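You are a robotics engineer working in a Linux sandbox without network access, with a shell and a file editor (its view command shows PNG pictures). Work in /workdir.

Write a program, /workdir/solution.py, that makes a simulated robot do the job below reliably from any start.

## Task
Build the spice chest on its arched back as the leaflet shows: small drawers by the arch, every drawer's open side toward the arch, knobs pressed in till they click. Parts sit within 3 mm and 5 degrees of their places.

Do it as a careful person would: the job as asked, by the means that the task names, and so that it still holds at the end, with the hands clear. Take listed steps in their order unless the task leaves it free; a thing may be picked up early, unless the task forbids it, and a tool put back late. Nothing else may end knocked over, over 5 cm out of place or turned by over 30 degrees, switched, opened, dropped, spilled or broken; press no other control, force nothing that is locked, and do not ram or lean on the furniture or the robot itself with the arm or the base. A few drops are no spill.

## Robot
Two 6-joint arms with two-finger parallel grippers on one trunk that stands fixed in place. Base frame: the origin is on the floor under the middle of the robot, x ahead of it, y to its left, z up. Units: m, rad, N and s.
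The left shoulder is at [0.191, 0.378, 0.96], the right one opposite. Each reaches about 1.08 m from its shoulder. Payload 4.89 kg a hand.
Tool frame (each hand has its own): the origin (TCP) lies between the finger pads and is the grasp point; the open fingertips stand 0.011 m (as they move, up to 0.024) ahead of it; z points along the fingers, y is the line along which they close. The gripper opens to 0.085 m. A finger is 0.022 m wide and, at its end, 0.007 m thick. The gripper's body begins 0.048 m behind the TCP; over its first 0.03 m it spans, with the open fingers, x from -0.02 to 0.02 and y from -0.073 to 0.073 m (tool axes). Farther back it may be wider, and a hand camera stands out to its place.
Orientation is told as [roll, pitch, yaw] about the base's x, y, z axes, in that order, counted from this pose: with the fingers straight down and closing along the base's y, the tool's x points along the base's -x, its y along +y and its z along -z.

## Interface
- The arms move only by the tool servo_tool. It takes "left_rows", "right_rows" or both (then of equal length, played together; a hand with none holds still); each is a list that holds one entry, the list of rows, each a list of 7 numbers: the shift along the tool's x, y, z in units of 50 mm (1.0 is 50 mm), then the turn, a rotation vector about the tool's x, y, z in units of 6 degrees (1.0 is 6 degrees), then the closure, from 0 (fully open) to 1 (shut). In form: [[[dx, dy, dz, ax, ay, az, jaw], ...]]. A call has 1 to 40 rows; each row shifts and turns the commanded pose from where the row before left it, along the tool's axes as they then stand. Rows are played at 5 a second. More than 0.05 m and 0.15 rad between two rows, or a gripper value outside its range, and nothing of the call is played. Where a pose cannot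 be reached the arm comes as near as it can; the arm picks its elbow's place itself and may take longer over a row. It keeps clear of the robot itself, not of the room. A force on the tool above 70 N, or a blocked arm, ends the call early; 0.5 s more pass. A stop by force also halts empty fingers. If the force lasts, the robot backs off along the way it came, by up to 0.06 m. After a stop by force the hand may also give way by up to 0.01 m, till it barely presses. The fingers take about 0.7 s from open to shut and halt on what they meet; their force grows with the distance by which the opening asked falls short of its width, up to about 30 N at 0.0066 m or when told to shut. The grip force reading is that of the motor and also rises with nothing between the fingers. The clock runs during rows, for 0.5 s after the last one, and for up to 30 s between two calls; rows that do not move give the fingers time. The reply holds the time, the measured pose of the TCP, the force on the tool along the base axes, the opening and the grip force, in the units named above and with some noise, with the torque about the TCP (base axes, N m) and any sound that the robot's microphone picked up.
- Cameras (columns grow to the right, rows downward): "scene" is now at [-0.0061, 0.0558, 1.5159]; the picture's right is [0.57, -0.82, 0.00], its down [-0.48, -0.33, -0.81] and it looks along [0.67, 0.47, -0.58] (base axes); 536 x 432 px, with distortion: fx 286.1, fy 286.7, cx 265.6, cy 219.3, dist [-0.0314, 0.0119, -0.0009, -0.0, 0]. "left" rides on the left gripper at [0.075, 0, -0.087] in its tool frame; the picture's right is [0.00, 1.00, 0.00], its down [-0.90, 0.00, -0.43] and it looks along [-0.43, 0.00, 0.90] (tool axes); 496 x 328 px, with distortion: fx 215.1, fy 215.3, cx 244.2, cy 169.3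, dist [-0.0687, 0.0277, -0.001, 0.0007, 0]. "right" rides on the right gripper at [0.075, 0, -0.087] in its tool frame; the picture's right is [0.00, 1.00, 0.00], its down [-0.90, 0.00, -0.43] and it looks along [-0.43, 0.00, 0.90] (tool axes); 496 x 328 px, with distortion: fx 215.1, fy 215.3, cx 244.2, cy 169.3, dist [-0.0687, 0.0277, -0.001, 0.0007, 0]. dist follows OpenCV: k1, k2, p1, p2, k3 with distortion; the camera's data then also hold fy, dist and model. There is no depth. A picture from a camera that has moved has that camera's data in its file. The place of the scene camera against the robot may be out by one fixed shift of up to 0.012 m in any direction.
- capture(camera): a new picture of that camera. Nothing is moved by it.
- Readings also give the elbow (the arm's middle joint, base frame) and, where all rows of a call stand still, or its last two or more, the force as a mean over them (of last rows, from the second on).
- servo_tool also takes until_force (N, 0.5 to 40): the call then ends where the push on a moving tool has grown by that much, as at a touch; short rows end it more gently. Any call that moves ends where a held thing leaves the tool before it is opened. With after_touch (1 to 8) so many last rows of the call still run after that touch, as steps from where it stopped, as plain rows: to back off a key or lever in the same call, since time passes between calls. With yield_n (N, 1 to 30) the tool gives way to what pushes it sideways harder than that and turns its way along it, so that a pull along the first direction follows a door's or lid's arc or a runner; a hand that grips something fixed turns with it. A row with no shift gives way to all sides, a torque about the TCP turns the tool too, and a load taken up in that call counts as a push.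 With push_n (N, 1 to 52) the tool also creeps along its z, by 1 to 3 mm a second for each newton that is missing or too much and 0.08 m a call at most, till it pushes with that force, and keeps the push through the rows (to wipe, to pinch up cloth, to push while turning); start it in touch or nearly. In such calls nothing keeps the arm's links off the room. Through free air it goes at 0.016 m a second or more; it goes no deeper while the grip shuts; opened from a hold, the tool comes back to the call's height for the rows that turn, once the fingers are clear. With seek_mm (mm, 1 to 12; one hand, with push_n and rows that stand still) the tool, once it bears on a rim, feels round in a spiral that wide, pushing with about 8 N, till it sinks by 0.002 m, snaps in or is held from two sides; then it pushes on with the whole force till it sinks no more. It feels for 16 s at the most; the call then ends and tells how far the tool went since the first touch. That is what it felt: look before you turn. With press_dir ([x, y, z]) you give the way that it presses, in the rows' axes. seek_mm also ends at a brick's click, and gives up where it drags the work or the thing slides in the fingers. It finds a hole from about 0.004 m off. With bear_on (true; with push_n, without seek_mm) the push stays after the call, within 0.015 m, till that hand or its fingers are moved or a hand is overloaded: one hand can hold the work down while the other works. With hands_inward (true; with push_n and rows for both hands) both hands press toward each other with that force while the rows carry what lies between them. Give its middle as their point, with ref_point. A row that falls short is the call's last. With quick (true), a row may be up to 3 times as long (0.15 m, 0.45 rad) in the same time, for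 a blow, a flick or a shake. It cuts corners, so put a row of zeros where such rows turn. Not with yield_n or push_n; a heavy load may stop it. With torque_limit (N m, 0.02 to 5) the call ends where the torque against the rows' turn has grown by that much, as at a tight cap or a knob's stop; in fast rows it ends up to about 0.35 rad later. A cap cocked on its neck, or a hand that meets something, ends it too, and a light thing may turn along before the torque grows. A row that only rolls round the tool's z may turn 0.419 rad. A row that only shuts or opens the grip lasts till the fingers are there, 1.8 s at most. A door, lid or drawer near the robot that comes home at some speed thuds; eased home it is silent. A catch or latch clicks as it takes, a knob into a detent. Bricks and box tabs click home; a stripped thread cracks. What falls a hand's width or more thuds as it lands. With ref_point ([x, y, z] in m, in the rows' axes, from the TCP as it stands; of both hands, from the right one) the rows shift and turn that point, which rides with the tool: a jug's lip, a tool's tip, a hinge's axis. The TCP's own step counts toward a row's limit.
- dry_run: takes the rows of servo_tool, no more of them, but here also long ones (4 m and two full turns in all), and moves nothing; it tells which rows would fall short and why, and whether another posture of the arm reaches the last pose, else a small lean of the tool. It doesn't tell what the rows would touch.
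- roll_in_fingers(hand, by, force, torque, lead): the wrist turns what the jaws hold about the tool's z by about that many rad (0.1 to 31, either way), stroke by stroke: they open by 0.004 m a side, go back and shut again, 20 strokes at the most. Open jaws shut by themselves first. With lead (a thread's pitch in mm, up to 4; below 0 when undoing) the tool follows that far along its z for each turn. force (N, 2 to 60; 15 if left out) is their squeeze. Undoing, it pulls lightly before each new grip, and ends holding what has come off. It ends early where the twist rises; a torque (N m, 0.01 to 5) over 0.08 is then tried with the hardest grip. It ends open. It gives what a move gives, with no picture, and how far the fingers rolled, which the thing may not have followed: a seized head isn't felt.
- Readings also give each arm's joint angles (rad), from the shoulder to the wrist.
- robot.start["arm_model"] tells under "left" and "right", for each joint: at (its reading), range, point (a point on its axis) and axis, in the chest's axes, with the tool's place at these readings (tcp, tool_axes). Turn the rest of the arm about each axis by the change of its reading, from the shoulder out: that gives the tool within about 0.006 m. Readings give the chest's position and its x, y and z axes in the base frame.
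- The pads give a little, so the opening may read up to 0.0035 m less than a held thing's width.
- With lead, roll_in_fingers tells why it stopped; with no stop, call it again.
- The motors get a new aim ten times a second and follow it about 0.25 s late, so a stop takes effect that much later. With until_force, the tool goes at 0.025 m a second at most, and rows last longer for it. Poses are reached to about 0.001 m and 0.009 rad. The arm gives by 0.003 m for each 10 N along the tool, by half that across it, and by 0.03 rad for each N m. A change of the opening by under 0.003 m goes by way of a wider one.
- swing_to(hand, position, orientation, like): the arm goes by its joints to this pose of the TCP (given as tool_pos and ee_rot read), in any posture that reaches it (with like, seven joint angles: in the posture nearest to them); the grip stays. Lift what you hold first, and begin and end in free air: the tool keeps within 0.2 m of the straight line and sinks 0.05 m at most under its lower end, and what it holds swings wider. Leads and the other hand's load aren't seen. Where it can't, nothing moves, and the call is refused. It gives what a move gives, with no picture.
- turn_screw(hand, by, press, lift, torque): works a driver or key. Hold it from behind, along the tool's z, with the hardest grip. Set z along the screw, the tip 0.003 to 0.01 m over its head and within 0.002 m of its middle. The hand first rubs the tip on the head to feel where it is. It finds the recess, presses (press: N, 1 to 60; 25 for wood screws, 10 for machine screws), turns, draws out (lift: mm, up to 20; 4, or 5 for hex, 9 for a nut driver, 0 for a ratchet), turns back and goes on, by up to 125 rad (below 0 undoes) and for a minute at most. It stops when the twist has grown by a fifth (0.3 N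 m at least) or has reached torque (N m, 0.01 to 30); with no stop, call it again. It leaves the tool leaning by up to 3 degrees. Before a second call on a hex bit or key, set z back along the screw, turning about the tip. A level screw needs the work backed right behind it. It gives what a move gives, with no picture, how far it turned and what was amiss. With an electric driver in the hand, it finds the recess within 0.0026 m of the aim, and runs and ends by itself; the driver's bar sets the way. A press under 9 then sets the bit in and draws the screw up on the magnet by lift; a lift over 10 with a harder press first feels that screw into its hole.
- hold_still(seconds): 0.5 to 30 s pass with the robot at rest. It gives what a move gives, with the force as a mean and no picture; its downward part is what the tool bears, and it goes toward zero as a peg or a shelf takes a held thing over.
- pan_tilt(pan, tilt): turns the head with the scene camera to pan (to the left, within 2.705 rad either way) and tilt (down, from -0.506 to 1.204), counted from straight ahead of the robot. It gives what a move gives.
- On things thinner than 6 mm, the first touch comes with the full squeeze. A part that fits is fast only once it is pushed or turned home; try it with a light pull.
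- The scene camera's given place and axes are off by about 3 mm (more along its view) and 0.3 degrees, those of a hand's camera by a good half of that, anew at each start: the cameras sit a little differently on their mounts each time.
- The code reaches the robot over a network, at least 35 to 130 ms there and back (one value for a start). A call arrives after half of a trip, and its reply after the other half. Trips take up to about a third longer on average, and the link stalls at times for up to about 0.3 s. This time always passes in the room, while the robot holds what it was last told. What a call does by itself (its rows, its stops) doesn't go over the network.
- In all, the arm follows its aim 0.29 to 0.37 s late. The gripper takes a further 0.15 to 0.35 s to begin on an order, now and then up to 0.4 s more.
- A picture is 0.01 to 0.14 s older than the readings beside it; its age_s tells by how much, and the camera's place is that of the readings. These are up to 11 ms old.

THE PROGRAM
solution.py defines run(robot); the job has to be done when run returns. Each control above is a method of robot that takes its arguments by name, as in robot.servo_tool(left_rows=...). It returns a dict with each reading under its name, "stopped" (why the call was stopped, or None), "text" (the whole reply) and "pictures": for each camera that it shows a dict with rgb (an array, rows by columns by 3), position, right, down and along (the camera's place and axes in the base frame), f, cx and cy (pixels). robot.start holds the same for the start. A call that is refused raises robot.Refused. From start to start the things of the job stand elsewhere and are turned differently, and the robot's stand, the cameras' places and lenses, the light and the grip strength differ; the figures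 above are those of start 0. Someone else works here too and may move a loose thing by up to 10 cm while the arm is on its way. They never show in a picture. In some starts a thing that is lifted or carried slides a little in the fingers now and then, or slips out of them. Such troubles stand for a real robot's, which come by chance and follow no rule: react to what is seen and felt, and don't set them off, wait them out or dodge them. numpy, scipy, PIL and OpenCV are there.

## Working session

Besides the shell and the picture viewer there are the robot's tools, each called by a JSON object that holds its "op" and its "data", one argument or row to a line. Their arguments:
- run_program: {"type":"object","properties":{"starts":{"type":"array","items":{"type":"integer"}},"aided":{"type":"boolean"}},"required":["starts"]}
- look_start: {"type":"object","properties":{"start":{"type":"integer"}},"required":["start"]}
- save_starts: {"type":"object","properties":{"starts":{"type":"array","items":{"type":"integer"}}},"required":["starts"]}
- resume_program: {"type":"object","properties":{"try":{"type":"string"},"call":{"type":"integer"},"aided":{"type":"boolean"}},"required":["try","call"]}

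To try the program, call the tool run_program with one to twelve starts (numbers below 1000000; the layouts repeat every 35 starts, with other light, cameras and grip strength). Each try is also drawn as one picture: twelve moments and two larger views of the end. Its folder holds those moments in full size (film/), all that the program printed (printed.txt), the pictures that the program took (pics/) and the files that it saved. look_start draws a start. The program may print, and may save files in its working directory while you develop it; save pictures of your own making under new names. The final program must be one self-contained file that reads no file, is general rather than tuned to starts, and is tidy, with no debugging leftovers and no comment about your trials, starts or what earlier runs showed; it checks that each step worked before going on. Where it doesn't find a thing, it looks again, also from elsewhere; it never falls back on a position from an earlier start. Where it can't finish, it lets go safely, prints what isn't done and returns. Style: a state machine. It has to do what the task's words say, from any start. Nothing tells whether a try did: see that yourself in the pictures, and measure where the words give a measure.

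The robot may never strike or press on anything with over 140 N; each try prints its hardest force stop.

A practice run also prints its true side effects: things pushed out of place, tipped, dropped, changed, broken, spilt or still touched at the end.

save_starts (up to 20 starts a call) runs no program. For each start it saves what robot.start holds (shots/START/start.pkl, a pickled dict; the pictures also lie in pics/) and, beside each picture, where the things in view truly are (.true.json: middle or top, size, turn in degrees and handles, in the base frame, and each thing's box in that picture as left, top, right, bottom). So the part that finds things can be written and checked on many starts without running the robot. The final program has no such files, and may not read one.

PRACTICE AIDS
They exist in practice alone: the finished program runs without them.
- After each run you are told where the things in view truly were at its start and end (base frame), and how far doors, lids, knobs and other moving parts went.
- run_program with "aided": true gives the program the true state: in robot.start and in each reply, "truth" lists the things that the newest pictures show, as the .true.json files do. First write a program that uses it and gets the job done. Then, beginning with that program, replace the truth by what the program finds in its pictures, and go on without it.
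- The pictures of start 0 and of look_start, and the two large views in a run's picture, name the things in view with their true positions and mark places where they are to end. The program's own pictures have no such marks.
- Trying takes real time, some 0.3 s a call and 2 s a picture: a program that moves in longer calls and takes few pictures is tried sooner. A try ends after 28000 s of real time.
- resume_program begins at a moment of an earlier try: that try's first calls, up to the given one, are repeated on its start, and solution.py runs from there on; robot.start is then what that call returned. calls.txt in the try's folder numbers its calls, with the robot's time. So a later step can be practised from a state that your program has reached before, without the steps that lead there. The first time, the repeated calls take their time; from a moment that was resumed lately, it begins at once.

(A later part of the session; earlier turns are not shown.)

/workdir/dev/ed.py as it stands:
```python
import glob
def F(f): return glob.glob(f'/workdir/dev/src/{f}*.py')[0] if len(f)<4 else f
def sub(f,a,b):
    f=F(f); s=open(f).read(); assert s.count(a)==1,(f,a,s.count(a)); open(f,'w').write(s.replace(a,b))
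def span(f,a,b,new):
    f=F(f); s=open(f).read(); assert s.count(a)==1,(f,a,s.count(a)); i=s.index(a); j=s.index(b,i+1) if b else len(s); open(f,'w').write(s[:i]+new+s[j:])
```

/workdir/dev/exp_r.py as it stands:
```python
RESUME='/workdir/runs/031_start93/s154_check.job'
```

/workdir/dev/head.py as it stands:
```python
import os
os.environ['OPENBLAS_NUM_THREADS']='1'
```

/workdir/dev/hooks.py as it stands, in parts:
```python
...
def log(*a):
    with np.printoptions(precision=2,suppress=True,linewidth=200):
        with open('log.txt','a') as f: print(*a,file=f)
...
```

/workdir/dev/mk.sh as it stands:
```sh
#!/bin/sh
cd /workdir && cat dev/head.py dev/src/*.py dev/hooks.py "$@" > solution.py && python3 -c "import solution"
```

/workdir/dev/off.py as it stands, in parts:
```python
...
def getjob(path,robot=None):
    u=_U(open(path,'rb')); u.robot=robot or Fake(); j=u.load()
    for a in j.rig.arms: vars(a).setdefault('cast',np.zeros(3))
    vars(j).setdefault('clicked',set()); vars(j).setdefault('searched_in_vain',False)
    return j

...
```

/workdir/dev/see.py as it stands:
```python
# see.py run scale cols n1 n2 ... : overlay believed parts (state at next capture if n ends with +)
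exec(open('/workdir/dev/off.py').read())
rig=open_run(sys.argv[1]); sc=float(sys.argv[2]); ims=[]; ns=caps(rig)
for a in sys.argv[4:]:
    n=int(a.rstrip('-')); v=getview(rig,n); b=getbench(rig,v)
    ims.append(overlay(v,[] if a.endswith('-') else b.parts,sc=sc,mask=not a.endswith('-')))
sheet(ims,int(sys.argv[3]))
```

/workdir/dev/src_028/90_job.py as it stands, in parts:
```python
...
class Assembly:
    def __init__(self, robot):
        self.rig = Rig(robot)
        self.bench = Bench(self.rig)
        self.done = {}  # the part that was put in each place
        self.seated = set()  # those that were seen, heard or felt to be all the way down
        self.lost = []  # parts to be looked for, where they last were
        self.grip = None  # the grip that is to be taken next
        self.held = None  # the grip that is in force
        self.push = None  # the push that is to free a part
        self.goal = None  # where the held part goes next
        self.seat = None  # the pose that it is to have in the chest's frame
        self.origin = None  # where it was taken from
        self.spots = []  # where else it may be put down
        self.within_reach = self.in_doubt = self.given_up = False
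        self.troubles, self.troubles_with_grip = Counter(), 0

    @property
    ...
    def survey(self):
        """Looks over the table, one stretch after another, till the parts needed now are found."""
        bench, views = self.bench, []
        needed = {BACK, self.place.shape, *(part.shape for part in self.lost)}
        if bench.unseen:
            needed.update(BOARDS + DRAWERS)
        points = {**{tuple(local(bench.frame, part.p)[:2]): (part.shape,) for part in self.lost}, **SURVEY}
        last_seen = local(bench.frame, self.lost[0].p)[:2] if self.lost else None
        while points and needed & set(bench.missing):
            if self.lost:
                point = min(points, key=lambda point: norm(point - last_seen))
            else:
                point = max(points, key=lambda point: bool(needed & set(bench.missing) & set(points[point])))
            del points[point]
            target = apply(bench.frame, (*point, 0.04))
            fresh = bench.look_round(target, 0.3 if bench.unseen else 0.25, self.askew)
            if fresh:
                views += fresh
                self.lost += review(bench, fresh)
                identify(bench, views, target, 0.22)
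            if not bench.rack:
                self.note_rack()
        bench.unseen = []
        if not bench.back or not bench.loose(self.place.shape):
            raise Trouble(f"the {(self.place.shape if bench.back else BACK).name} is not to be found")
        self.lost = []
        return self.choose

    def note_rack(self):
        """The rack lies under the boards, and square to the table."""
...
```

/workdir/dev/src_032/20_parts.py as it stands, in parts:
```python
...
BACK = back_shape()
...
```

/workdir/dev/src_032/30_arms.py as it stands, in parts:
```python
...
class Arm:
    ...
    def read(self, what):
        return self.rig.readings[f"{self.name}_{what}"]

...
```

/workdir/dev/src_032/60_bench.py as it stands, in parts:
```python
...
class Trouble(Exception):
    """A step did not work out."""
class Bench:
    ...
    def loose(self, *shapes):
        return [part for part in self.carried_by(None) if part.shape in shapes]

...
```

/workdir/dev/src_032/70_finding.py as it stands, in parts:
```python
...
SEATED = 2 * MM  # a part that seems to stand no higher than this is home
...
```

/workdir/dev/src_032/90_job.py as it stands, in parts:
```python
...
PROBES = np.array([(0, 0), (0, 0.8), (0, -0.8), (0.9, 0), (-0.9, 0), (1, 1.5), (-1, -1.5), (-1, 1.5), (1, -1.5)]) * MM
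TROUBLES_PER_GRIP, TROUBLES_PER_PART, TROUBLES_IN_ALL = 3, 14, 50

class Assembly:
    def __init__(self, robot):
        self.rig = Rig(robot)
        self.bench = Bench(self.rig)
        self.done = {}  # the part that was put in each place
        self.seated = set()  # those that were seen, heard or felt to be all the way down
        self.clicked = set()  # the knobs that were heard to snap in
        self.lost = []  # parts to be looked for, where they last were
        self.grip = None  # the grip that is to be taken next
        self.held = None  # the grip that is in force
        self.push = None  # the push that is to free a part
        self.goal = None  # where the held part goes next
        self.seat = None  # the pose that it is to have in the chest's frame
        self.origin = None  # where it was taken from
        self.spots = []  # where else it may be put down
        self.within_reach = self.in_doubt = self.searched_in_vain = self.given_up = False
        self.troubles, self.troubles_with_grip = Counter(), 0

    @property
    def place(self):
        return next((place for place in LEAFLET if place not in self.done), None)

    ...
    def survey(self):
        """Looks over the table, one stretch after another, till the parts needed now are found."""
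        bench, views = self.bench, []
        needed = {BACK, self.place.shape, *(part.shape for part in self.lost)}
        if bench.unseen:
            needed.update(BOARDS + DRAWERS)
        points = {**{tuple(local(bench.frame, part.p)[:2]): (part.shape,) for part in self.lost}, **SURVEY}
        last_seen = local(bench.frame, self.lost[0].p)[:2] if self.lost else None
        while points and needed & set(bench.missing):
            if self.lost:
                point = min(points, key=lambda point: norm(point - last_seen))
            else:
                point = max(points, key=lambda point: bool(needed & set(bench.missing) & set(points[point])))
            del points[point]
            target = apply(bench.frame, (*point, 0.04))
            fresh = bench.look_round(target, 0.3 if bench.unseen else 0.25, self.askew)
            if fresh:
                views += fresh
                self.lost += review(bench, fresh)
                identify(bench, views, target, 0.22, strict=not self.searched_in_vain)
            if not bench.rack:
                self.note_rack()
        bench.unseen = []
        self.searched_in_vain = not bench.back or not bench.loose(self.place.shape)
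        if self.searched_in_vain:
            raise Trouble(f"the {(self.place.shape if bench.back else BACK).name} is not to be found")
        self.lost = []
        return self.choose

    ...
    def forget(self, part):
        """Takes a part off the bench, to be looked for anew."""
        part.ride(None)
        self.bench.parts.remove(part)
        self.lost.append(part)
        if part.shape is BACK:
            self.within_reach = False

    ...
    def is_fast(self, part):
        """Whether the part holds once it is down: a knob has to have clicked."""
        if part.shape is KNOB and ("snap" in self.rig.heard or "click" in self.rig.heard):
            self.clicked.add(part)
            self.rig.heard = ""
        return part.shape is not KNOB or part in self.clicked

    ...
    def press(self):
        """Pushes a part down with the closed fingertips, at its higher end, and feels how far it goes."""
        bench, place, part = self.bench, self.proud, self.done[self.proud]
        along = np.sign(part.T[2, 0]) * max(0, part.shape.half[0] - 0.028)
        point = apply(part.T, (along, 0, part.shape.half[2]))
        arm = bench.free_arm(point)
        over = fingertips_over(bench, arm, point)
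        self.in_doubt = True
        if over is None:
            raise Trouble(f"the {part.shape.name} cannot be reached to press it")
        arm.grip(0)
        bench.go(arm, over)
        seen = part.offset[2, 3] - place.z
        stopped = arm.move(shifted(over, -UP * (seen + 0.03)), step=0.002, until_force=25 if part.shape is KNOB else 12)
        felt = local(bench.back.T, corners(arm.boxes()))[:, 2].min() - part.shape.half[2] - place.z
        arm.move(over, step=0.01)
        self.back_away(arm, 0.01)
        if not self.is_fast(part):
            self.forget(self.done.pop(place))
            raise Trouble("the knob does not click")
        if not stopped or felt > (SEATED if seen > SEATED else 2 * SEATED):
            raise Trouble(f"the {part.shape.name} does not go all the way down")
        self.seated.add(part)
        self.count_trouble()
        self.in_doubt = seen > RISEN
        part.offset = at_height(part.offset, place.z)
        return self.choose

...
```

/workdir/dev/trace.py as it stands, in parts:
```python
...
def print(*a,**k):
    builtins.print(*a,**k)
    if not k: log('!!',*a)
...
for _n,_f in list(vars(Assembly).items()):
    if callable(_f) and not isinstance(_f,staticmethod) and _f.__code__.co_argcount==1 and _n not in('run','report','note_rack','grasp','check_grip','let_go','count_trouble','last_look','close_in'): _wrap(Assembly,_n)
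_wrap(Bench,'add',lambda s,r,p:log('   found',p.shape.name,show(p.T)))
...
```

```bash
cd /workdir; grep -B14 -A50 '^!! carry' runs/033_start106/log.txt | cut -c1-200
```

```text
   sits shelf -0.0 [0.3 0.3 -0.1]mm [-0 -1 -3]mrad sup 0.95 278 chest 0.87
>> choose divider cpu35
>> select divider cpu35
>> pick divider cpu35
  #205 t372.6 r454 Lx9 [0.9267,0.2549,0.8823] [0.002,-0.002,1.562] F[1.2,0.2,0.8] w0.0503   
  #206 capture left
  #207 t373.9 r456 Lx3 [0.931,0.2584,0.8462] [0.002,-0.002,1.57] F[-0.6,-0.1,0.3] w0.0264   
  #208 t376.0 r457 Lx7 [0.9296,0.257,0.8124] [-0.005,-0.002,1.571] F[0.4,0.5,0.7] w0.0264 {'until_force': 8}  
  #209 t377.4 r458 Lx2 [0.9296,0.2571,0.8123] [-0.005,-0.002,1.571] F[0.13,-0.19,-0.22] w0.0083   
   grasped divider left cost 0.00 (929.8 257.0 780.6) yaw 90.01 tilt 0.29 w 0.0083 [0.0 0.4 -0.0]mm [-0 -0 5]mrad sup 0.70 82
  #210 t378.8 r459 Lx4 [0.93,0.2572,0.8361] [-0.005,-0.002,1.571] F[-0.3,0.6,-0.8] w0.0083   
>> dispatch divider cpu35
>> carry divider cpu35
  #211 t383.6 r463 Lx18 [0.7558,-0.0002,0.9286] [0.001,0.0,-0.054] F[0.5,-0.1,-0.1] w0.0  stopped in row 18 (left hand): the held thing left the tool; the commanded pose is now the measured one {'hear
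!! carry: the left arm stopped in row 18 (left hand): the held thing left the tool; the commanded pose is now the measured one
>> recover divider cpu35
  #212 t385.0 r463 Lx2 [0.7559,0.0003,0.9288] [0.0,-0.002,-0.054] F[0.13,0.01,0.18] w0.0128   
  #213 t386.9 r464 Lx6 [0.756,0.0002,0.9833] [0.0,0.0,-0.054] F[-0.4,0.1,0.0] w0.0128   
>> choose divider cpu35
>> inspect divider cpu35
  #214 t390.4 r466 Lx10 [0.5027,0.3278,1.0403] [0.001,0.0,-0.204] F[0.1,0.7,-0.1] w0.0128   
  #215 t392.9 r467 Rx9 [0.6727,-0.0223,0.9759] [-0.002,-0.429,-0.167] F[-0.5,-0.2,0.2] w0.0851   
  #216 capture right
  #217 t395.0 r469 Rx7 [0.725,-0.0296,0.9857] [0.003,-0.075,0.531] F[0.3,0.3,-1.2] w0.0851   
  #218 capture right
  #219 t397.1 r471 Rx7 [0.7069,-0.0774,0.9764] [-0.007,-0.433,1.229] F[0.3,-0.3,0.2] w0.0851   
  #220 capture right
   sits side -0.2 [0.2 -0.1 -0.2]mm [2 -1 0]mrad sup 0.91 503 chest 0.79
   sits side -0.1 [0.3 -0.3 -0.2]mm [3 -2 0]mrad sup 0.85 548 chest 0.79
   sits plain do -1.9 [-0.3 0.5 -1.9]mm [2 -0 0]mrad sup 0.88 576 chest 0.79
   sits grooved  -1.0 [0.3 -0.3 -1.1]mm [-4 -1 1]mrad sup 0.83 707 chest 0.79
   sits shelf -0.9 [0.0 0.3 -0.9]mm [-4 1 -2]mrad sup 0.92 602 chest 0.79
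   sits divider 2.1 [-1.6 -0.1 2.0]mm [0 -4 -0]mrad sup 0.49 170 chest 0.79
>> choose divider cpu37
>> press divider cpu37
  #221 t401.4 r475 Lx2 [0.5019,0.3279,1.0403] [0.0,0.0,-0.204] F[0.03,0.07,0.03] w0.0001   
  #222 t404.5 r477 Lx11 [0.7525,0.0028,0.8586] [0.0,0.002,-0.543] F[0.3,-0.2,0.9] w0.0001   
  #223 t408.4 r479 Lx16 [0.7537,-0.0006,0.8291] [0.0,0.002,-0.543] F[0.5,0.5,0.4] w0.0001 {'until_force': 12}  
  #224 t409.8 r480 Lx4 [0.7519,0.0005,0.86] [0.003,-0.009,-0.543] F[-0.5,0.3,0.4] w0.0001   
  #225 t411.1 r480 Lx2 [0.7518,0.0005,0.86] [0.003,-0.009,-0.543] F[-0.06,0.03,-0.01] w0.0127   
  #226 t412.5 r481 Lx4 [0.7522,0.0016,0.8934] [0.003,-0.009,-0.543] F[0.9,-0.2,-0.5] w0.0127   
!! press: the divider does not go all the way down
>> recover divider cpu37
>> choose divider cpu37
>> inspect divider cpu37
  #227 t415.2 r482 Lx10 [0.5013,0.329,1.0396] [-0.003,-0.002,-0.202] F[-0.4,0.0,0.0] w0.0127   
  #228 t417.7 r484 Rx9 [0.6721,-0.0409,0.9779] [-0.003,-0.427,0.229] F[0.1,0.1,0.3] w0.0851   
  #229 capture right
  #230 t419.8 r486 Rx7 [0.7235,-0.0279,0.9842] [0.0,-0.077,0.934] F[-0.3,0.0,-0.8] w0.0851   
  #231 capture right
  #232 t422.0 r487 Rx7 [0.726,-0.0813,0.976] [0.002,-0.433,1.628] F[-0.5,0.0,-0.7] w0.0851   
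  #233 capture right
   sits side 0.1 [0.1 0.0 -0.1]mm [2 2 0]mrad sup 0.91 478 chest 0.80
   sits side 0.4 [0.4 -0.1 0.3]mm [3 -2 2]mrad sup 0.86 604 chest 0.80
   sits plain do 0.0 [0.8 0.2 -0.3]mm [3 -3 1]mrad sup 0.82 660 chest 0.80
   sits grooved  -0.8 [-0.0 -0.0 -0.9]mm [-2 1 1]mrad sup 0.79 773 chest 0.80
   sits shelf 0.0 [0.3 0.1 -0.2]mm [-0 -2 -2]mrad sup 0.88 566 chest 0.80
   sits divider 0.6 [-2.1 0.5 0.5]mm [9 2 -11]mrad sup 0.50 192 chest 0.80
>> choose divider cpu39
>> press divider cpu39
  #234 t425.5 r492 Lx2 [0.5018,0.3295,1.0399] [0.0,0.002,-0.204] F[0.0,0.14,0.02] w0.0   
  #235 t428.9 r493 Rx14 [0.5102,-0.4381,1.0419] [-0.002,-0.002,-0.037] F[0.6,0.4,-0.5] w0.0851   
  #236 t432.6 r495 Lx11 [0.7551,-0.0011,0.8572] [0.0,-0.002,-0.546] F[0.4,0.3,-0.1] w0.0   
  #237 t437.1 r497 Lx15 [0.754,0.0013,0.8289] [0.0,-0.002,-0.546] F[1.6,1.1,0.9] w0.0 {'until_force': 12}  
  #238 t438.4 r499 Lx3 [0.7548,0.0005,0.8564] [-0.003,0.007,-0.538] F[-0.1,-0.6,0.3] w0.0   
```

```bash
cd /workdir; grep -B14 -A16 '^!! carry' runs/033_start103/log.txt | cut -c1-200
```

```text
>> choose knob cpu33
>> select knob cpu33
>> pick knob cpu33
  #398 t754.0 r846 Rx9 [0.9551,-0.2296,0.8332] [0.003,-0.19,-0.007] F[-0.2,0.5,-0.1] w0.0503   
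  #399 capture right
  #400 t755.5 r847 Rx3 [0.9637,-0.2304,0.8021] [0.003,-0.192,-0.005] F[0.4,-0.5,1.1] w0.0385   
  #401 t757.3 r848 Rx5 [0.9663,-0.2291,0.7794] [-0.005,-0.191,-0.003] F[0.0,-0.2,-0.1] w0.0385 {'until_force': 8}  
  #402 t758.3 r849 Rx1 [0.9663,-0.2304,0.78] [0.002,-0.19,-0.005] F[1.2,0.2,0.1] w0.0385   
  #403 t760.1 r850 Rx2 [0.9663,-0.2304,0.78] [0.003,-0.19,-0.005] F[-0.01,0.15,0.13] w0.0204   
   grasped knob right cost 0.19 (969.9 -230.3 754.6) yaw -0.25 tilt 0.17 w 0.0204 [-0.1 0.0 0.0]mm [0 0 0]mrad sup 0.88 44
  #404 t761.7 r851 Rx4 [0.9671,-0.2315,0.8059] [0.003,-0.19,-0.005] F[0.4,0.2,1.2] w0.0204   
>> dispatch knob cpu33
>> carry knob cpu33
  #405 t764.9 r854 Rx15 [0.7941,-0.1042,0.8977] [0.002,-0.188,0.075] F[2.0,-1.1,-0.9] w0.0  stopped in row 13 (right hand): the held thing left the tool; the commanded pose is now the measured one {'h
!! carry: the right arm stopped in row 13 (right hand): the held thing left the tool; the commanded pose is now the measured one
>> recover knob cpu33
  #406 t767.1 r855 Rx2 [0.7959,-0.1054,0.8993] [0.002,-0.19,0.073] F[-0.06,-0.1,0.03] w0.0126   {'heard': 'thud'}
  #407 t769.1 r856 Rx6 [0.7897,-0.1067,0.9538] [0.002,-0.192,0.073] F[-0.3,-0.7,0.1] w0.0126   
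>> choose knob cpu33
>> survey knob cpu33
  #408 t771.3 r857 Rx3 [0.7468,-0.1094,0.9271] [-0.002,-0.428,0.106] F[-0.3,-0.2,-0.4] w0.0854   
  #409 capture right
  #410 t773.6 r859 Rx7 [0.7993,-0.1017,0.9362] [0.003,-0.077,0.806] F[-0.1,-0.5,0.0] w0.0854   
  #411 capture right
  #412 t776.0 r861 Rx7 [0.7946,-0.1537,0.928] [-0.007,-0.428,1.51] F[-0.3,0.7,-0.2] w0.0854   
  #413 capture right
  #414 t780.1 r865 Rx13 [0.5124,-0.4149,1.0405] [0.002,0.005,0.014] F[0.2,0.7,-0.2] w0.0854   
  #415 t782.1 r866 Lx6 [0.7802,0.0564,0.9269] [0.002,-0.431,-1.828] F[0.1,0.2,-0.3] w0.0855   
  #416 capture left
  #417 t786.6 r869 Lx18 [0.7909,0.0163,0.9336] [0.002,0.073,0.367] F[0.4,-0.1,0.6] w0.0855   
  #418 capture left
```

```bash
cd /workdir; python3 dev/see.py 033_start106 1.5 2 216 218 220 229-; grep -h 'left the tool' runs/0*/log.txt | grep '^  #' | sed 's/F\[.*stopped/ stopped/; s/(.*measured one//' | cut -c1-170
```

```text
  #268 t386.3 r570 Rx4 [0.8302,-0.3777,0.8477] [0.0,-0.012,-0.983]  stopped in row 4  
  #257 t425.3 r622 Rx4 [0.7714,-0.0736,0.8388] [0.012,0.009,0.049]  stopped in row 4  
  #198 t306.9 r394 Lx16 [0.8998,0.3076,0.8979] [0.0,-0.002,-1.262]  stopped in row 7  
  #328 t581.9 r883 Rx16 [0.8602,-0.1039,0.9151] [0.0,0.005,0.033]  stopped in row 11  {'heard': 'thud'}
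  #298 t534.9 r830 Lx4 [0.9352,0.1709,0.8434] [0.005,-0.142,-0.455]  stopped in row 4  
  #200 t343.2 r522 Lx18 [0.7013,0.0831,0.9007] [-0.002,0.005,-0.216]  stopped in row 17  
  #313 t576.2 r846 Rx15 [0.7155,-0.174,0.8975] [0.0,-0.004,-0.569]  stopped in row 11  
  #410 t711.8 r1010 Rx16 [0.8354,-0.1238,0.887] [-0.004,0.005,-0.005]  stopped in row 9  
  #300 t501.2 r730 Lx18 [0.7965,0.088,0.959] [-0.073,-0.743,-1.894]  stopped in row 3  
  #436 t727.1 r1027 Rx18 [0.8413,-0.1057,0.8916] [0.003,-0.194,0.054]  stopped in row 11  {'heard': 'thud'}
  #259 t457.4 r666 Rx17 [0.7482,-0.0754,0.8783] [0.0,0.005,0.772]  stopped in row 9  
  #345 t633.4 r891 Rx22 [0.8676,-0.3247,0.8989] [-0.002,0.002,-0.026]  stopped in row 9  
  #394 t716.4 r985 Rx12 [0.7966,-0.0898,0.9022] [0.005,-0.002,-0.136]  stopped in row 12  {'heard': 'thud'}
  #271 t486.3 r712 Rx4 [0.7369,-0.225,0.8418] [0.003,-0.003,-0.19]  stopped in row 4  
  #342 t624.7 r869 Rx20 [0.7604,-0.1158,0.9345] [-0.003,-0.003,-0.19]  stopped in row 19  {'heard': 'thud'}
  #272 t484.1 r687 Rx28 [0.7619,-0.1475,0.9381] [-0.004,0.003,0.245]  stopped in row 17  {'heard': 'thud'}
  #174 t309.8 r387 Lx14 [0.7834,0.1056,0.926] [-0.003,-0.005,1.712]  stopped in row 9  
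  #86 t154.3 r193 Rx16 [0.5596,0.3697,0.9183] [-1.354,-0.138,2.981]  stopped in row 13  
  #58 t103.5 r121 Rx18 [0.7434,0.1616,0.9172] [0.0,0.133,-1.721]  stopped in row 9  
  #405 t764.9 r854 Rx15 [0.7941,-0.1042,0.8977] [0.002,-0.188,0.075]  stopped in row 13  {'heard': 'thud, thud'}
  #290 t522.4 r635 Lx19 [0.6294,0.4501,0.9392] [0.002,-0.138,0.707]  stopped in row 19  
  #211 t383.6 r463 Lx18 [0.7558,-0.0002,0.9286] [0.001,0.0,-0.054]  stopped in row 18  {'heard': 'thud'}
  #255 t491.7 r585 Rx28 [0.7621,-0.2839,0.9384] [0.003,0.004,1.016]  stopped in row 13  
```

View /workdir/v/a.png

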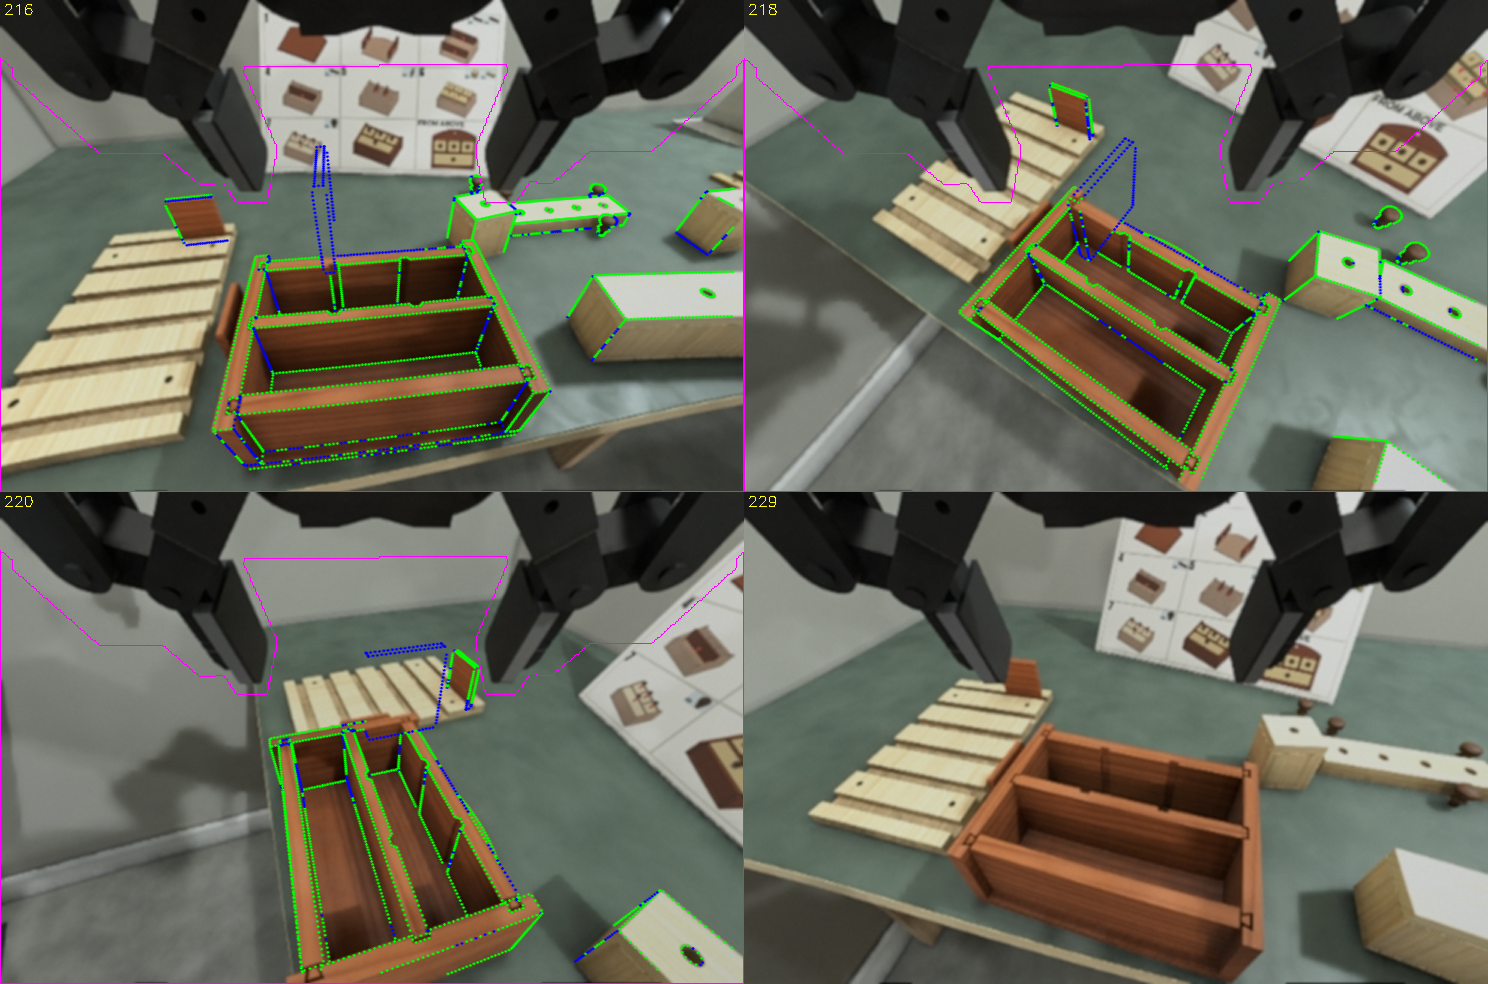

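```bash
cd /workdir; cat > dev/slips.py <<'E'
import glob,re
for f in sorted(glob.glob('runs/0*/log.txt')):
    L=open(f).read().split('\n')
    for i,l in enumerate(L):
        if l.startswith('  #') and 'left the tool' in l:
            g=[x for x in L[:i] if 'grasped' in x]; st=[x for x in L[:i] if x.startswith('>>')]
            if not g: continue
            name=re.match(r'\s*grasped (.*?) (left|right)',g[-1]); name=name.group(1) if name else '?'
            fd=[x for x in L[i:] if x.startswith('   found '+name)]
            p=re.search(r'\(.*?\)',g[-1]).group(0)
            print(f[5:-8],st[-1].split()[1],name[:8],'from',p,'stop',re.search(r'[LR]x\d+ \[.*?\]',l).group(0),re.search(r'row \d+',l).group(0),'thud' if 'thud' in l else '','->',fd[0].split(name)[1] if fd else None)
E
python3 dev/slips.py; grep -h 'sits divider' runs/03[13]*/log.txt runs/02[4-7]*/log.txt | grep -o 'sup [0-9.]*' | sort | uniq -c | awk '{printf "%s:%s ",$3,$1}'
```

```text
015_start10 carry divider from (930.0 356.4 779.6) stop Lx16 [0.8998,0.3076,0.8979] row 7  ->  (769.1 117.8 783.5) yaw 95.34 tilt 0.00
018_start13 carry knob from (923.9 -232.4 755.8) stop Rx16 [0.8602,-0.1039,0.9151] row 11 thud ->  (963.7 -224.4 748.9) yaw 32.99 tilt 76.00
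022_start0 pick small dr from (937.5 168.8 774.8) stop Lx4 [0.9352,0.1709,0.8434] row 4  ->  (936.8 168.3 774.7) yaw 153.69 tilt 0.06
022_start24 carry divider from (879.7 257.2 780.6) stop Lx18 [0.7013,0.0831,0.9007] row 17  ->  (730.1 183.0 760.4) yaw -170.08 tilt 89.88
023_start33 carry wide dra from (674.6 -319.1 774.3) stop Rx15 [0.7155,-0.174,0.8975] row 11  ->  (750.1 -215.0 764.6) yaw -69.71 tilt 89.73
023_start34 carry knob from (915.4 -185.3 755.1) stop Rx16 [0.8354,-0.1238,0.887] row 9  ->  (931.8 -185.2 748.1) yaw 88.47 tilt 76.00
023_start45 carry small dr from (830.3 -377.0 774.6) stop Lx18 [0.7965,0.088,0.959] row 3  ->  (834.6 -384.6 774.3) yaw -146.03 tilt 0.46
023_start45 carry knob from (964.0 -236.8 755.1) stop Rx18 [0.8413,-0.1057,0.8916] row 11 thud ->  (1003.9 -194.5 747.9) yaw -45.76 tilt 76.00
023_start47 carry small dr from (766.5 -181.7 774.4) stop Rx17 [0.7482,-0.0754,0.8783] row 9  ->  (775.6 -48.9 764.4) yaw 11.65 tilt 89.48
024_start37 carry knob from (888.0 -399.7 754.8) stop Rx22 [0.8676,-0.3247,0.8989] row 9  ->  (793.9 -377.8 747.8) yaw -102.60 tilt 76.00
024_start37 carry knob from (907.0 -284.8 766.9) stop Rx12 [0.7966,-0.0898,0.9022] row 12 thud ->  (893.0 -143.4 748.0) yaw -65.76 tilt 76.00
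024_start40 pick small dr from (738.2 -223.9 774.4) stop Rx4 [0.7369,-0.225,0.8418] row 4  ->  (738.1 -225.3 774.7) yaw 78.94 tilt 0.02
024_start40 carry small dr from (792.4 -501.7 774.5) stop Rx20 [0.7604,-0.1158,0.9345] row 19 thud ->  (771.1 -236.9 773.7) yaw 90.20 tilt 0.37
025_start46 carry small dr from (739.1 -231.4 774.2) stop Rx28 [0.7619,-0.1475,0.9381] row 17 thud ->  (753.1 -179.3 774.6) yaw 161.41 tilt 0.06
027_start67 carry shelf from (834.8 212.0 780.7) stop Lx14 [0.7834,0.1056,0.926] row 9  ->  (794.6 85.4 758.1) yaw 121.86 tilt 88.85
027_start70 hand_over side from (562.8 406.6 910.5) stop Rx16 [0.5596,0.3697,0.9183] row 13  ->  (571.7 423.8 762.3) yaw 171.65 tilt 76.71
031_start93 carry side from (705.6 262.0 780.9) stop Rx18 [0.7434,0.1616,0.9172] row 9  ->  (705.7 263.8 753.9) yaw -92.00 tilt 89.73
033_start103 carry knob from (969.9 -230.3 754.6) stop Rx15 [0.7941,-0.1042,0.8977] row 13 thud -> None
033_start105 carry small dr from (938.6 170.3 774.8) stop Lx19 [0.6294,0.4501,0.9392] row 19  ->  (717.3 363.2 775.0) yaw 15.74 tilt 0.03
033_start106 carry divider from (929.8 257.0 780.6) stop Lx18 [0.7558,-0.0002,0.9286] row 18 thud -> None
033_start98 carry small dr from (698.4 -398.1 774.8) stop Rx28 [0.7621,-0.2839,0.9384] row 13  ->  (753.3 -351.4 774.6) yaw 115.30 tilt 0.06
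0.41:1 0.44:2 0.45:1 0.46:1 0.48:1 0.49:1 0.50:2 0.51:3 0.52:1 0.53:1 0.54:2 0.55:2 0.56:2 0.57:2 0.58:4 0.59:4 0.60:4 0.61:2 0.62:4 0.63:8 0.64:5 0.65:3 0.66:11 0.67:8 0.68:8 0.69:8 0.70:5 0.71:7 0.72:6 0.73:5 0.74:1 0.75:10 0.76:10 0.77:7 0.78:5 0.79:8 0.80:8 0.81:5 0.82:5 0.83:5 0.84:8 0.85:5 0.86:4 0.87:8 0.88:3 0.89:5 0.90:5 0.92:3 0.93:2 0.95:1 
```

```bash
cd /workdir; grep -B6 -A14 '^!! pick' runs/033_start104/log.txt | cut -c1-200; cat > /tmp/e.py <<'E'
exec(open('dev/ed.py').read())
sub('90','''        if not self.is_fast(part):
            self.forget(self.done.pop(place))
            raise Trouble("the knob does not click")
        if not stopped or felt > (SEATED if seen > SEATED else 2 * SEATED):
''','''        if not self.is_fast(part) or not stopped or felt < -3 * SEATED:
            self.forget(self.done.pop(place))
            raise Trouble(f"the {part.shape.name} does not sit in its place")
        if felt > (SEATED if seen > SEATED else 2 * SEATED):
''')
sub('90','TROUBLES_PER_GRIP, TROUBLES_PER_PART, TROUBLES_IN_ALL = 3, 14, 50','TROUBLES_PER_GRIP, TROUBLES_PER_PART, TROUBLES_IN_ALL, VAIN_SEARCHES = 3, 14, 50, 4')
sub('90','''        self.within_reach = self.in_doubt = self.searched_in_vain = self.given_up = False
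        self.troubles, self.troubles_with_grip = Counter(), 0
''','''        self.within_reach = self.in_doubt = self.given_up = False
        self.troubles, self.troubles_with_grip, self.vain_searches = Counter(), 0, 0
''')
sub('90','strict=not self.searched_in_vain','strict=not self.vain_searches')
sub('90','''        self.searched_in_vain = not bench.back or not bench.loose(self.place.shape)
        if self.searched_in_vain:
            raise Trouble(f"the {(self.place.shape if bench.back else BACK).name} is not to be found")
        self.lost = []
''','''        if not bench.back or not bench.loose(self.place.shape):
            self.vain_searches += 1
            self.given_up = self.vain_searches >= VAIN_SEARCHES
            raise Trouble(f"the {(self.place.shape if bench.back else BACK).name} is not to be found")
        self.lost, self.vain_searches = [], 0
''')
E
python3 /tmp/e.py; sed -i "s/setdefault('searched_in_vain',False)/setdefault('vain_searches',0)/" dev/off.py; echo "RESUME='/workdir/runs/033_start106/s211_recover.job'" > dev/exp_r.py; ls runs/033_start106/s21*; sh dev/mk.sh dev/trace.py dev/exp_r.py
```

```text
>> select wide drawer cpu30
>> pick wide drawer cpu30
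  #309 t569.8 r682 Rx7 [0.6583,-0.2331,0.872] [0.004,-0.003,1.541] F[-0.3,-0.1,-0.3] w0.068   
  #310 capture right
  #311 t571.2 r683 Rx3 [0.6583,-0.233,0.8374] [-0.005,-0.003,1.532] F[-0.3,0.0,-0.4] w0.068   
  #312 t572.9 r684 Rx4 [0.6584,-0.2317,0.8266] [0.0,-0.003,1.541] F[1.0,-0.4,1.8] w0.068 {'until_force': 8} stopped in row 4 (right hand): the force on the tool changed by as much as was asked; the co
!! pick: the fingers met something on their way to the wide drawer
>> recover wide drawer cpu30
  #313 t574.4 r685 Rx2 [0.6583,-0.2317,0.8266] [-0.002,-0.003,1.541] F[0.15,-0.08,0.6] w0.0814   
  #314 t576.3 r686 Rx6 [0.6588,-0.2323,0.8814] [-0.002,-0.003,1.541] F[-0.6,-0.6,-0.3] w0.0814   
>> choose wide drawer cpu30
>> survey wide drawer cpu30
  #315 t579.6 r688 Rx13 [0.6076,-0.2332,0.9273] [0.004,-0.431,0.0] F[0.3,1.0,-0.7] w0.0851   
  #316 capture right
  #317 t581.8 r689 Rx7 [0.6598,-0.2315,0.9359] [-0.002,-0.073,0.705] F[0.2,0.1,0.7] w0.0851   
  #318 capture right
  #319 t584.0 r691 Rx7 [0.6512,-0.2828,0.9287] [-0.005,-0.429,1.401] F[-0.1,1.0,0.0] w0.0851   
  #320 capture right
   found wide drawer (642.3 -296.8 774.5) yaw 87.60 tilt 0.12
   orient flip False [   0.   -271.95 -291.96    0.34] (642.3 -296.8 774.5) yaw 87.60 tilt 0.12
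>> choose wide drawer cpu31
runs/033_start106/s210_carry.job
runs/033_start106/s210_dispatch.job
runs/033_start106/s211_recover.job
runs/033_start106/s213_choose.job
```

{"op": "resume_program", "data": {
  "try": "033_start106",
  "call": 211
}}

```text
start 106: the program ran to its end; ended at 970 s after 321 calls; force stops 0; side effects: none; picture: runs/034_start106/film.png
truly, at the start (base frame, m): arched chest back middle [0.89, -0.028, 0.75], turned -93.0 degrees; chest side middle [0.705, 0.212, 0.781], turned -180.0 degrees; chest side middle [0.75, 0.212, 0.781], turned -180.0 degrees; plain dovetailed board middle [0.795, 0.212, 0.781], turned -90.0 degrees; grooved dovetailed board middle [0.84, 0.212, 0.781], turned -90.0 degrees; chest shelf board middle [0.885, 0.212, 0.781], turned -90.0 degrees; chest divider middle [0.93, 0.257, 0.781], turned 0.0 degrees; chest divider middle [0.93, 0.167, 0.781], turned 0.0 degrees; wide spice drawer middle [0.697, -0.328, 0.775], turned -98.0 degrees; small spice drawer middle [0.694, -0.13, 0.775], turned -69.0 degrees; small spice drawer middle [0.863, -0.188, 0.775], turned -81.0 degrees; small spice drawer middle [0.698, -0.508, 0.775], turned -95.0 degrees; walnut drawer knob middle [0.991, -0.241, 0.755], turned -110.0 degrees; walnut drawer knob middle [0.953, -0.273, 0.755], turned -77.0 degrees; walnut drawer knob middle [0.859, -0.381, 0.755], turned -34.0 degrees; walnut drawer knob middle [0.936, -0.426, 0.755], turned -75.0 degrees
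truly, at the end (base frame, m): arched chest back middle [0.74, -0.031, 0.75], turned -93.0 degrees; chest side middle [0.717, -0.13, 0.784], turned 87.0 degrees; chest side middle [0.729, 0.07, 0.784], turned -93.0 degrees; plain dovetailed board middle [0.661, -0.027, 0.784], turned 87.0 degrees; grooved dovetailed board middle [0.785, -0.034, 0.784], turned -93.0 degrees; chest shelf board middle [0.723, -0.03, 0.784], turned -93.0 degrees; chest divider middle [0.751, -0.064, 0.784], turned 87.0 degrees; chest divider middle [0.755, 0.001, 0.784], turned -94.0 degrees; wide spice drawer middle [0.692, -0.028, 0.784], turned -93.0 degrees; small spice drawer middle [0.749, -0.097, 0.784], turned -93.0 degrees; small spice drawer middle [0.754, -0.031, 0.784], turned -94.0 degrees; small spice drawer middle [0.757, 0.034, 0.784], turned -93.0 degrees; walnut drawer knob middle [0.692, -0.028, 0.824], turned -113.0 degrees; walnut drawer knob middle [0.754, -0.031, 0.824], turned -81.0 degrees; walnut drawer knob middle [0.757, 0.034, 0.824], turned -37.0 degrees; walnut drawer knob middle [0.749, -0.097, 0.824], turned -78.0 degrees
press: the divider does not sit in its place
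The spice chest is built.
```

```bash
cd /workdir; grep -v '^  #' runs/034_start106/log.txt | sed -n 9,75p | cut -c1-170; cp runs/033_start106/first.pkl runs/033_start106/cast.pkl runs/034_start106/
```

```text
   sits divider -0.3 [-2.8 -1.1 -0.5]mm [12 10 24]mrad sup 0.50 171 chest 0.77
>> choose divider cpu3
>> press divider cpu3
!! press: the divider does not sit in its place
>> recover divider cpu3
>> choose divider cpu3
>> inspect divider cpu3
   sits side -0.2 [0.0 -0.2 -0.2]mm [3 0 -1]mrad sup 0.88 550 chest 0.84
   sits side 0.0 [0.2 -0.1 -0.1]mm [3 1 -0]mrad sup 0.89 558 chest 0.84
   sits plain do -1.4 [-0.6 0.6 -1.9]mm [4 -5 -2]mrad sup 0.88 520 chest 0.84
   sits grooved  -1.6 [0.4 -0.7 -1.9]mm [-2 -2 1]mrad sup 0.84 791 chest 0.84
   sits shelf -0.5 [0.0 0.2 -0.7]mm [-3 2 -1]mrad sup 0.95 606 chest 0.84
>> choose divider cpu5
>> survey divider cpu5
   found divider (754.7 90.8 774.7) yaw 176.94 tilt 0.40
>> choose divider cpu6
>> select divider cpu6
>> pick divider cpu6
   grasped divider left cost 0.00 (930.9 166.7 780.6) yaw 90.01 tilt 0.23 w 0.008 [-0.1 -0.8 0.0]mm [0 -0 -5]mrad sup 0.68 69
>> dispatch divider cpu6
>> carry divider cpu6
>> align divider cpu6
   at [-0.2 0.1 87.8]mm [11 -10 -8]mrad slid [0.3 -0.2 1.8]mm [7 3 -2]mrad chest (722.6 -30.2 748.7) yaw -93.33 sup 0.92 155 0.86 2651
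>> enter divider cpu7
   h [0.4 -1.0 61.6]mm [-3 0 0]mrad 
>> slide_home divider cpu7
   h [-0.1 -1.2 2.6]mm [-3 -2 0]mrad *
   h [-0.1 -1.2 2.5]mm [-3 -2 0]mrad *
>> check divider cpu7
   sits divider 0.0 [-0.0 -0.6 -0.0]mm [1 -3 -1]mrad sup 0.53 124 chest 0.85
>> choose divider cpu7
>> select divider cpu7
>> pick divider cpu9
   grasped divider left cost 0.14 (755.2 90.2 774.8) yaw 176.80 tilt 0.44 w 0.0558 [-0.6 0.5 0.1]mm [-0 -0 -2]mrad sup 0.88 58
>> dispatch divider cpu9
>> set_down divider cpu9
>> choose divider cpu10
>> survey divider cpu10
   found divider (878.5 73.1 774.6) yaw -90.17 tilt 0.22
>> choose divider cpu11
>> select divider cpu11
>> pick divider cpu11
   grasped divider left cost 0.00 (879.2 73.4 774.7) yaw -90.79 tilt 0.29 w 0.008 [-0.3 -0.0 0.0]mm [0 0 -8]mrad sup 0.60 82
>> dispatch divider cpu11
>> carry divider cpu11
>> align divider cpu11
   at [0.2 0.2 87.1]mm [3 2 1]mrad slid [-0.8 0.1 0.9]mm [0 5 3]mrad chest (722.6 -30.5 748.8) yaw -93.41 sup 0.83 190 0.84 2762
>> enter divider cpu12
   h [0.4 -0.2 63.4]mm [2 1 1]mrad 
>> slide_home divider cpu12
   h [0.7 -0.2 0.3]mm [2 1 1]mrad *
   h [0.7 -0.4 0.2]mm [6 -2 1]mrad *
>> check small drawer cpu12
   sits divider 0.1 [0.5 -0.1 0.1]mm [-0 3 -3]mrad sup 0.71 124 chest 0.81
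>> choose small drawer cpu12
>> select small drawer cpu12
>> pick small drawer cpu12
   grasped small drawer right cost 0.00 (697.4 -507.7 774.2) yaw 85.19 tilt 0.23 w 0.0559 [0.2 0.2 -0.3]mm [0 -0 -10]mrad sup 0.92 99
>> dispatch small drawer cpu12
>> carry small drawer cpu12
>> align small drawer cpu12
   at [0.6 -0.5 86.2]mm [2 2 -0]mrad slid [0.2 -1.1 1.3]mm [-7 2 0]mrad chest (722.5 -30.6 748.7) yaw -93.38 sup 0.85 312 0.85 2491
   orient flip True [   0.   -285.69 -210.77  -56.62] (756.2 32.4 869.8) yaw 86.61 tilt 0.11
>> recover small drawer cpu13
>> lift_clear small drawer cpu13
>> choose small drawer cpu13
>> dispatch small drawer cpu13
```

```bash
cd /workdir; sed -i "s/'last_look','close_in')/'last_look','close_in','lift_clear')/" dev/trace.py; rm -rf dev/src_035; cp -r dev/src dev/src_035; sh dev/mk.sh dev/trace.py; python3 -c "import ast;ast.parse(open('solution.py').read())"; df -h /workdir | tail -1
```

```text
/dev/vda        252G  9.9G   72G  13% /
```

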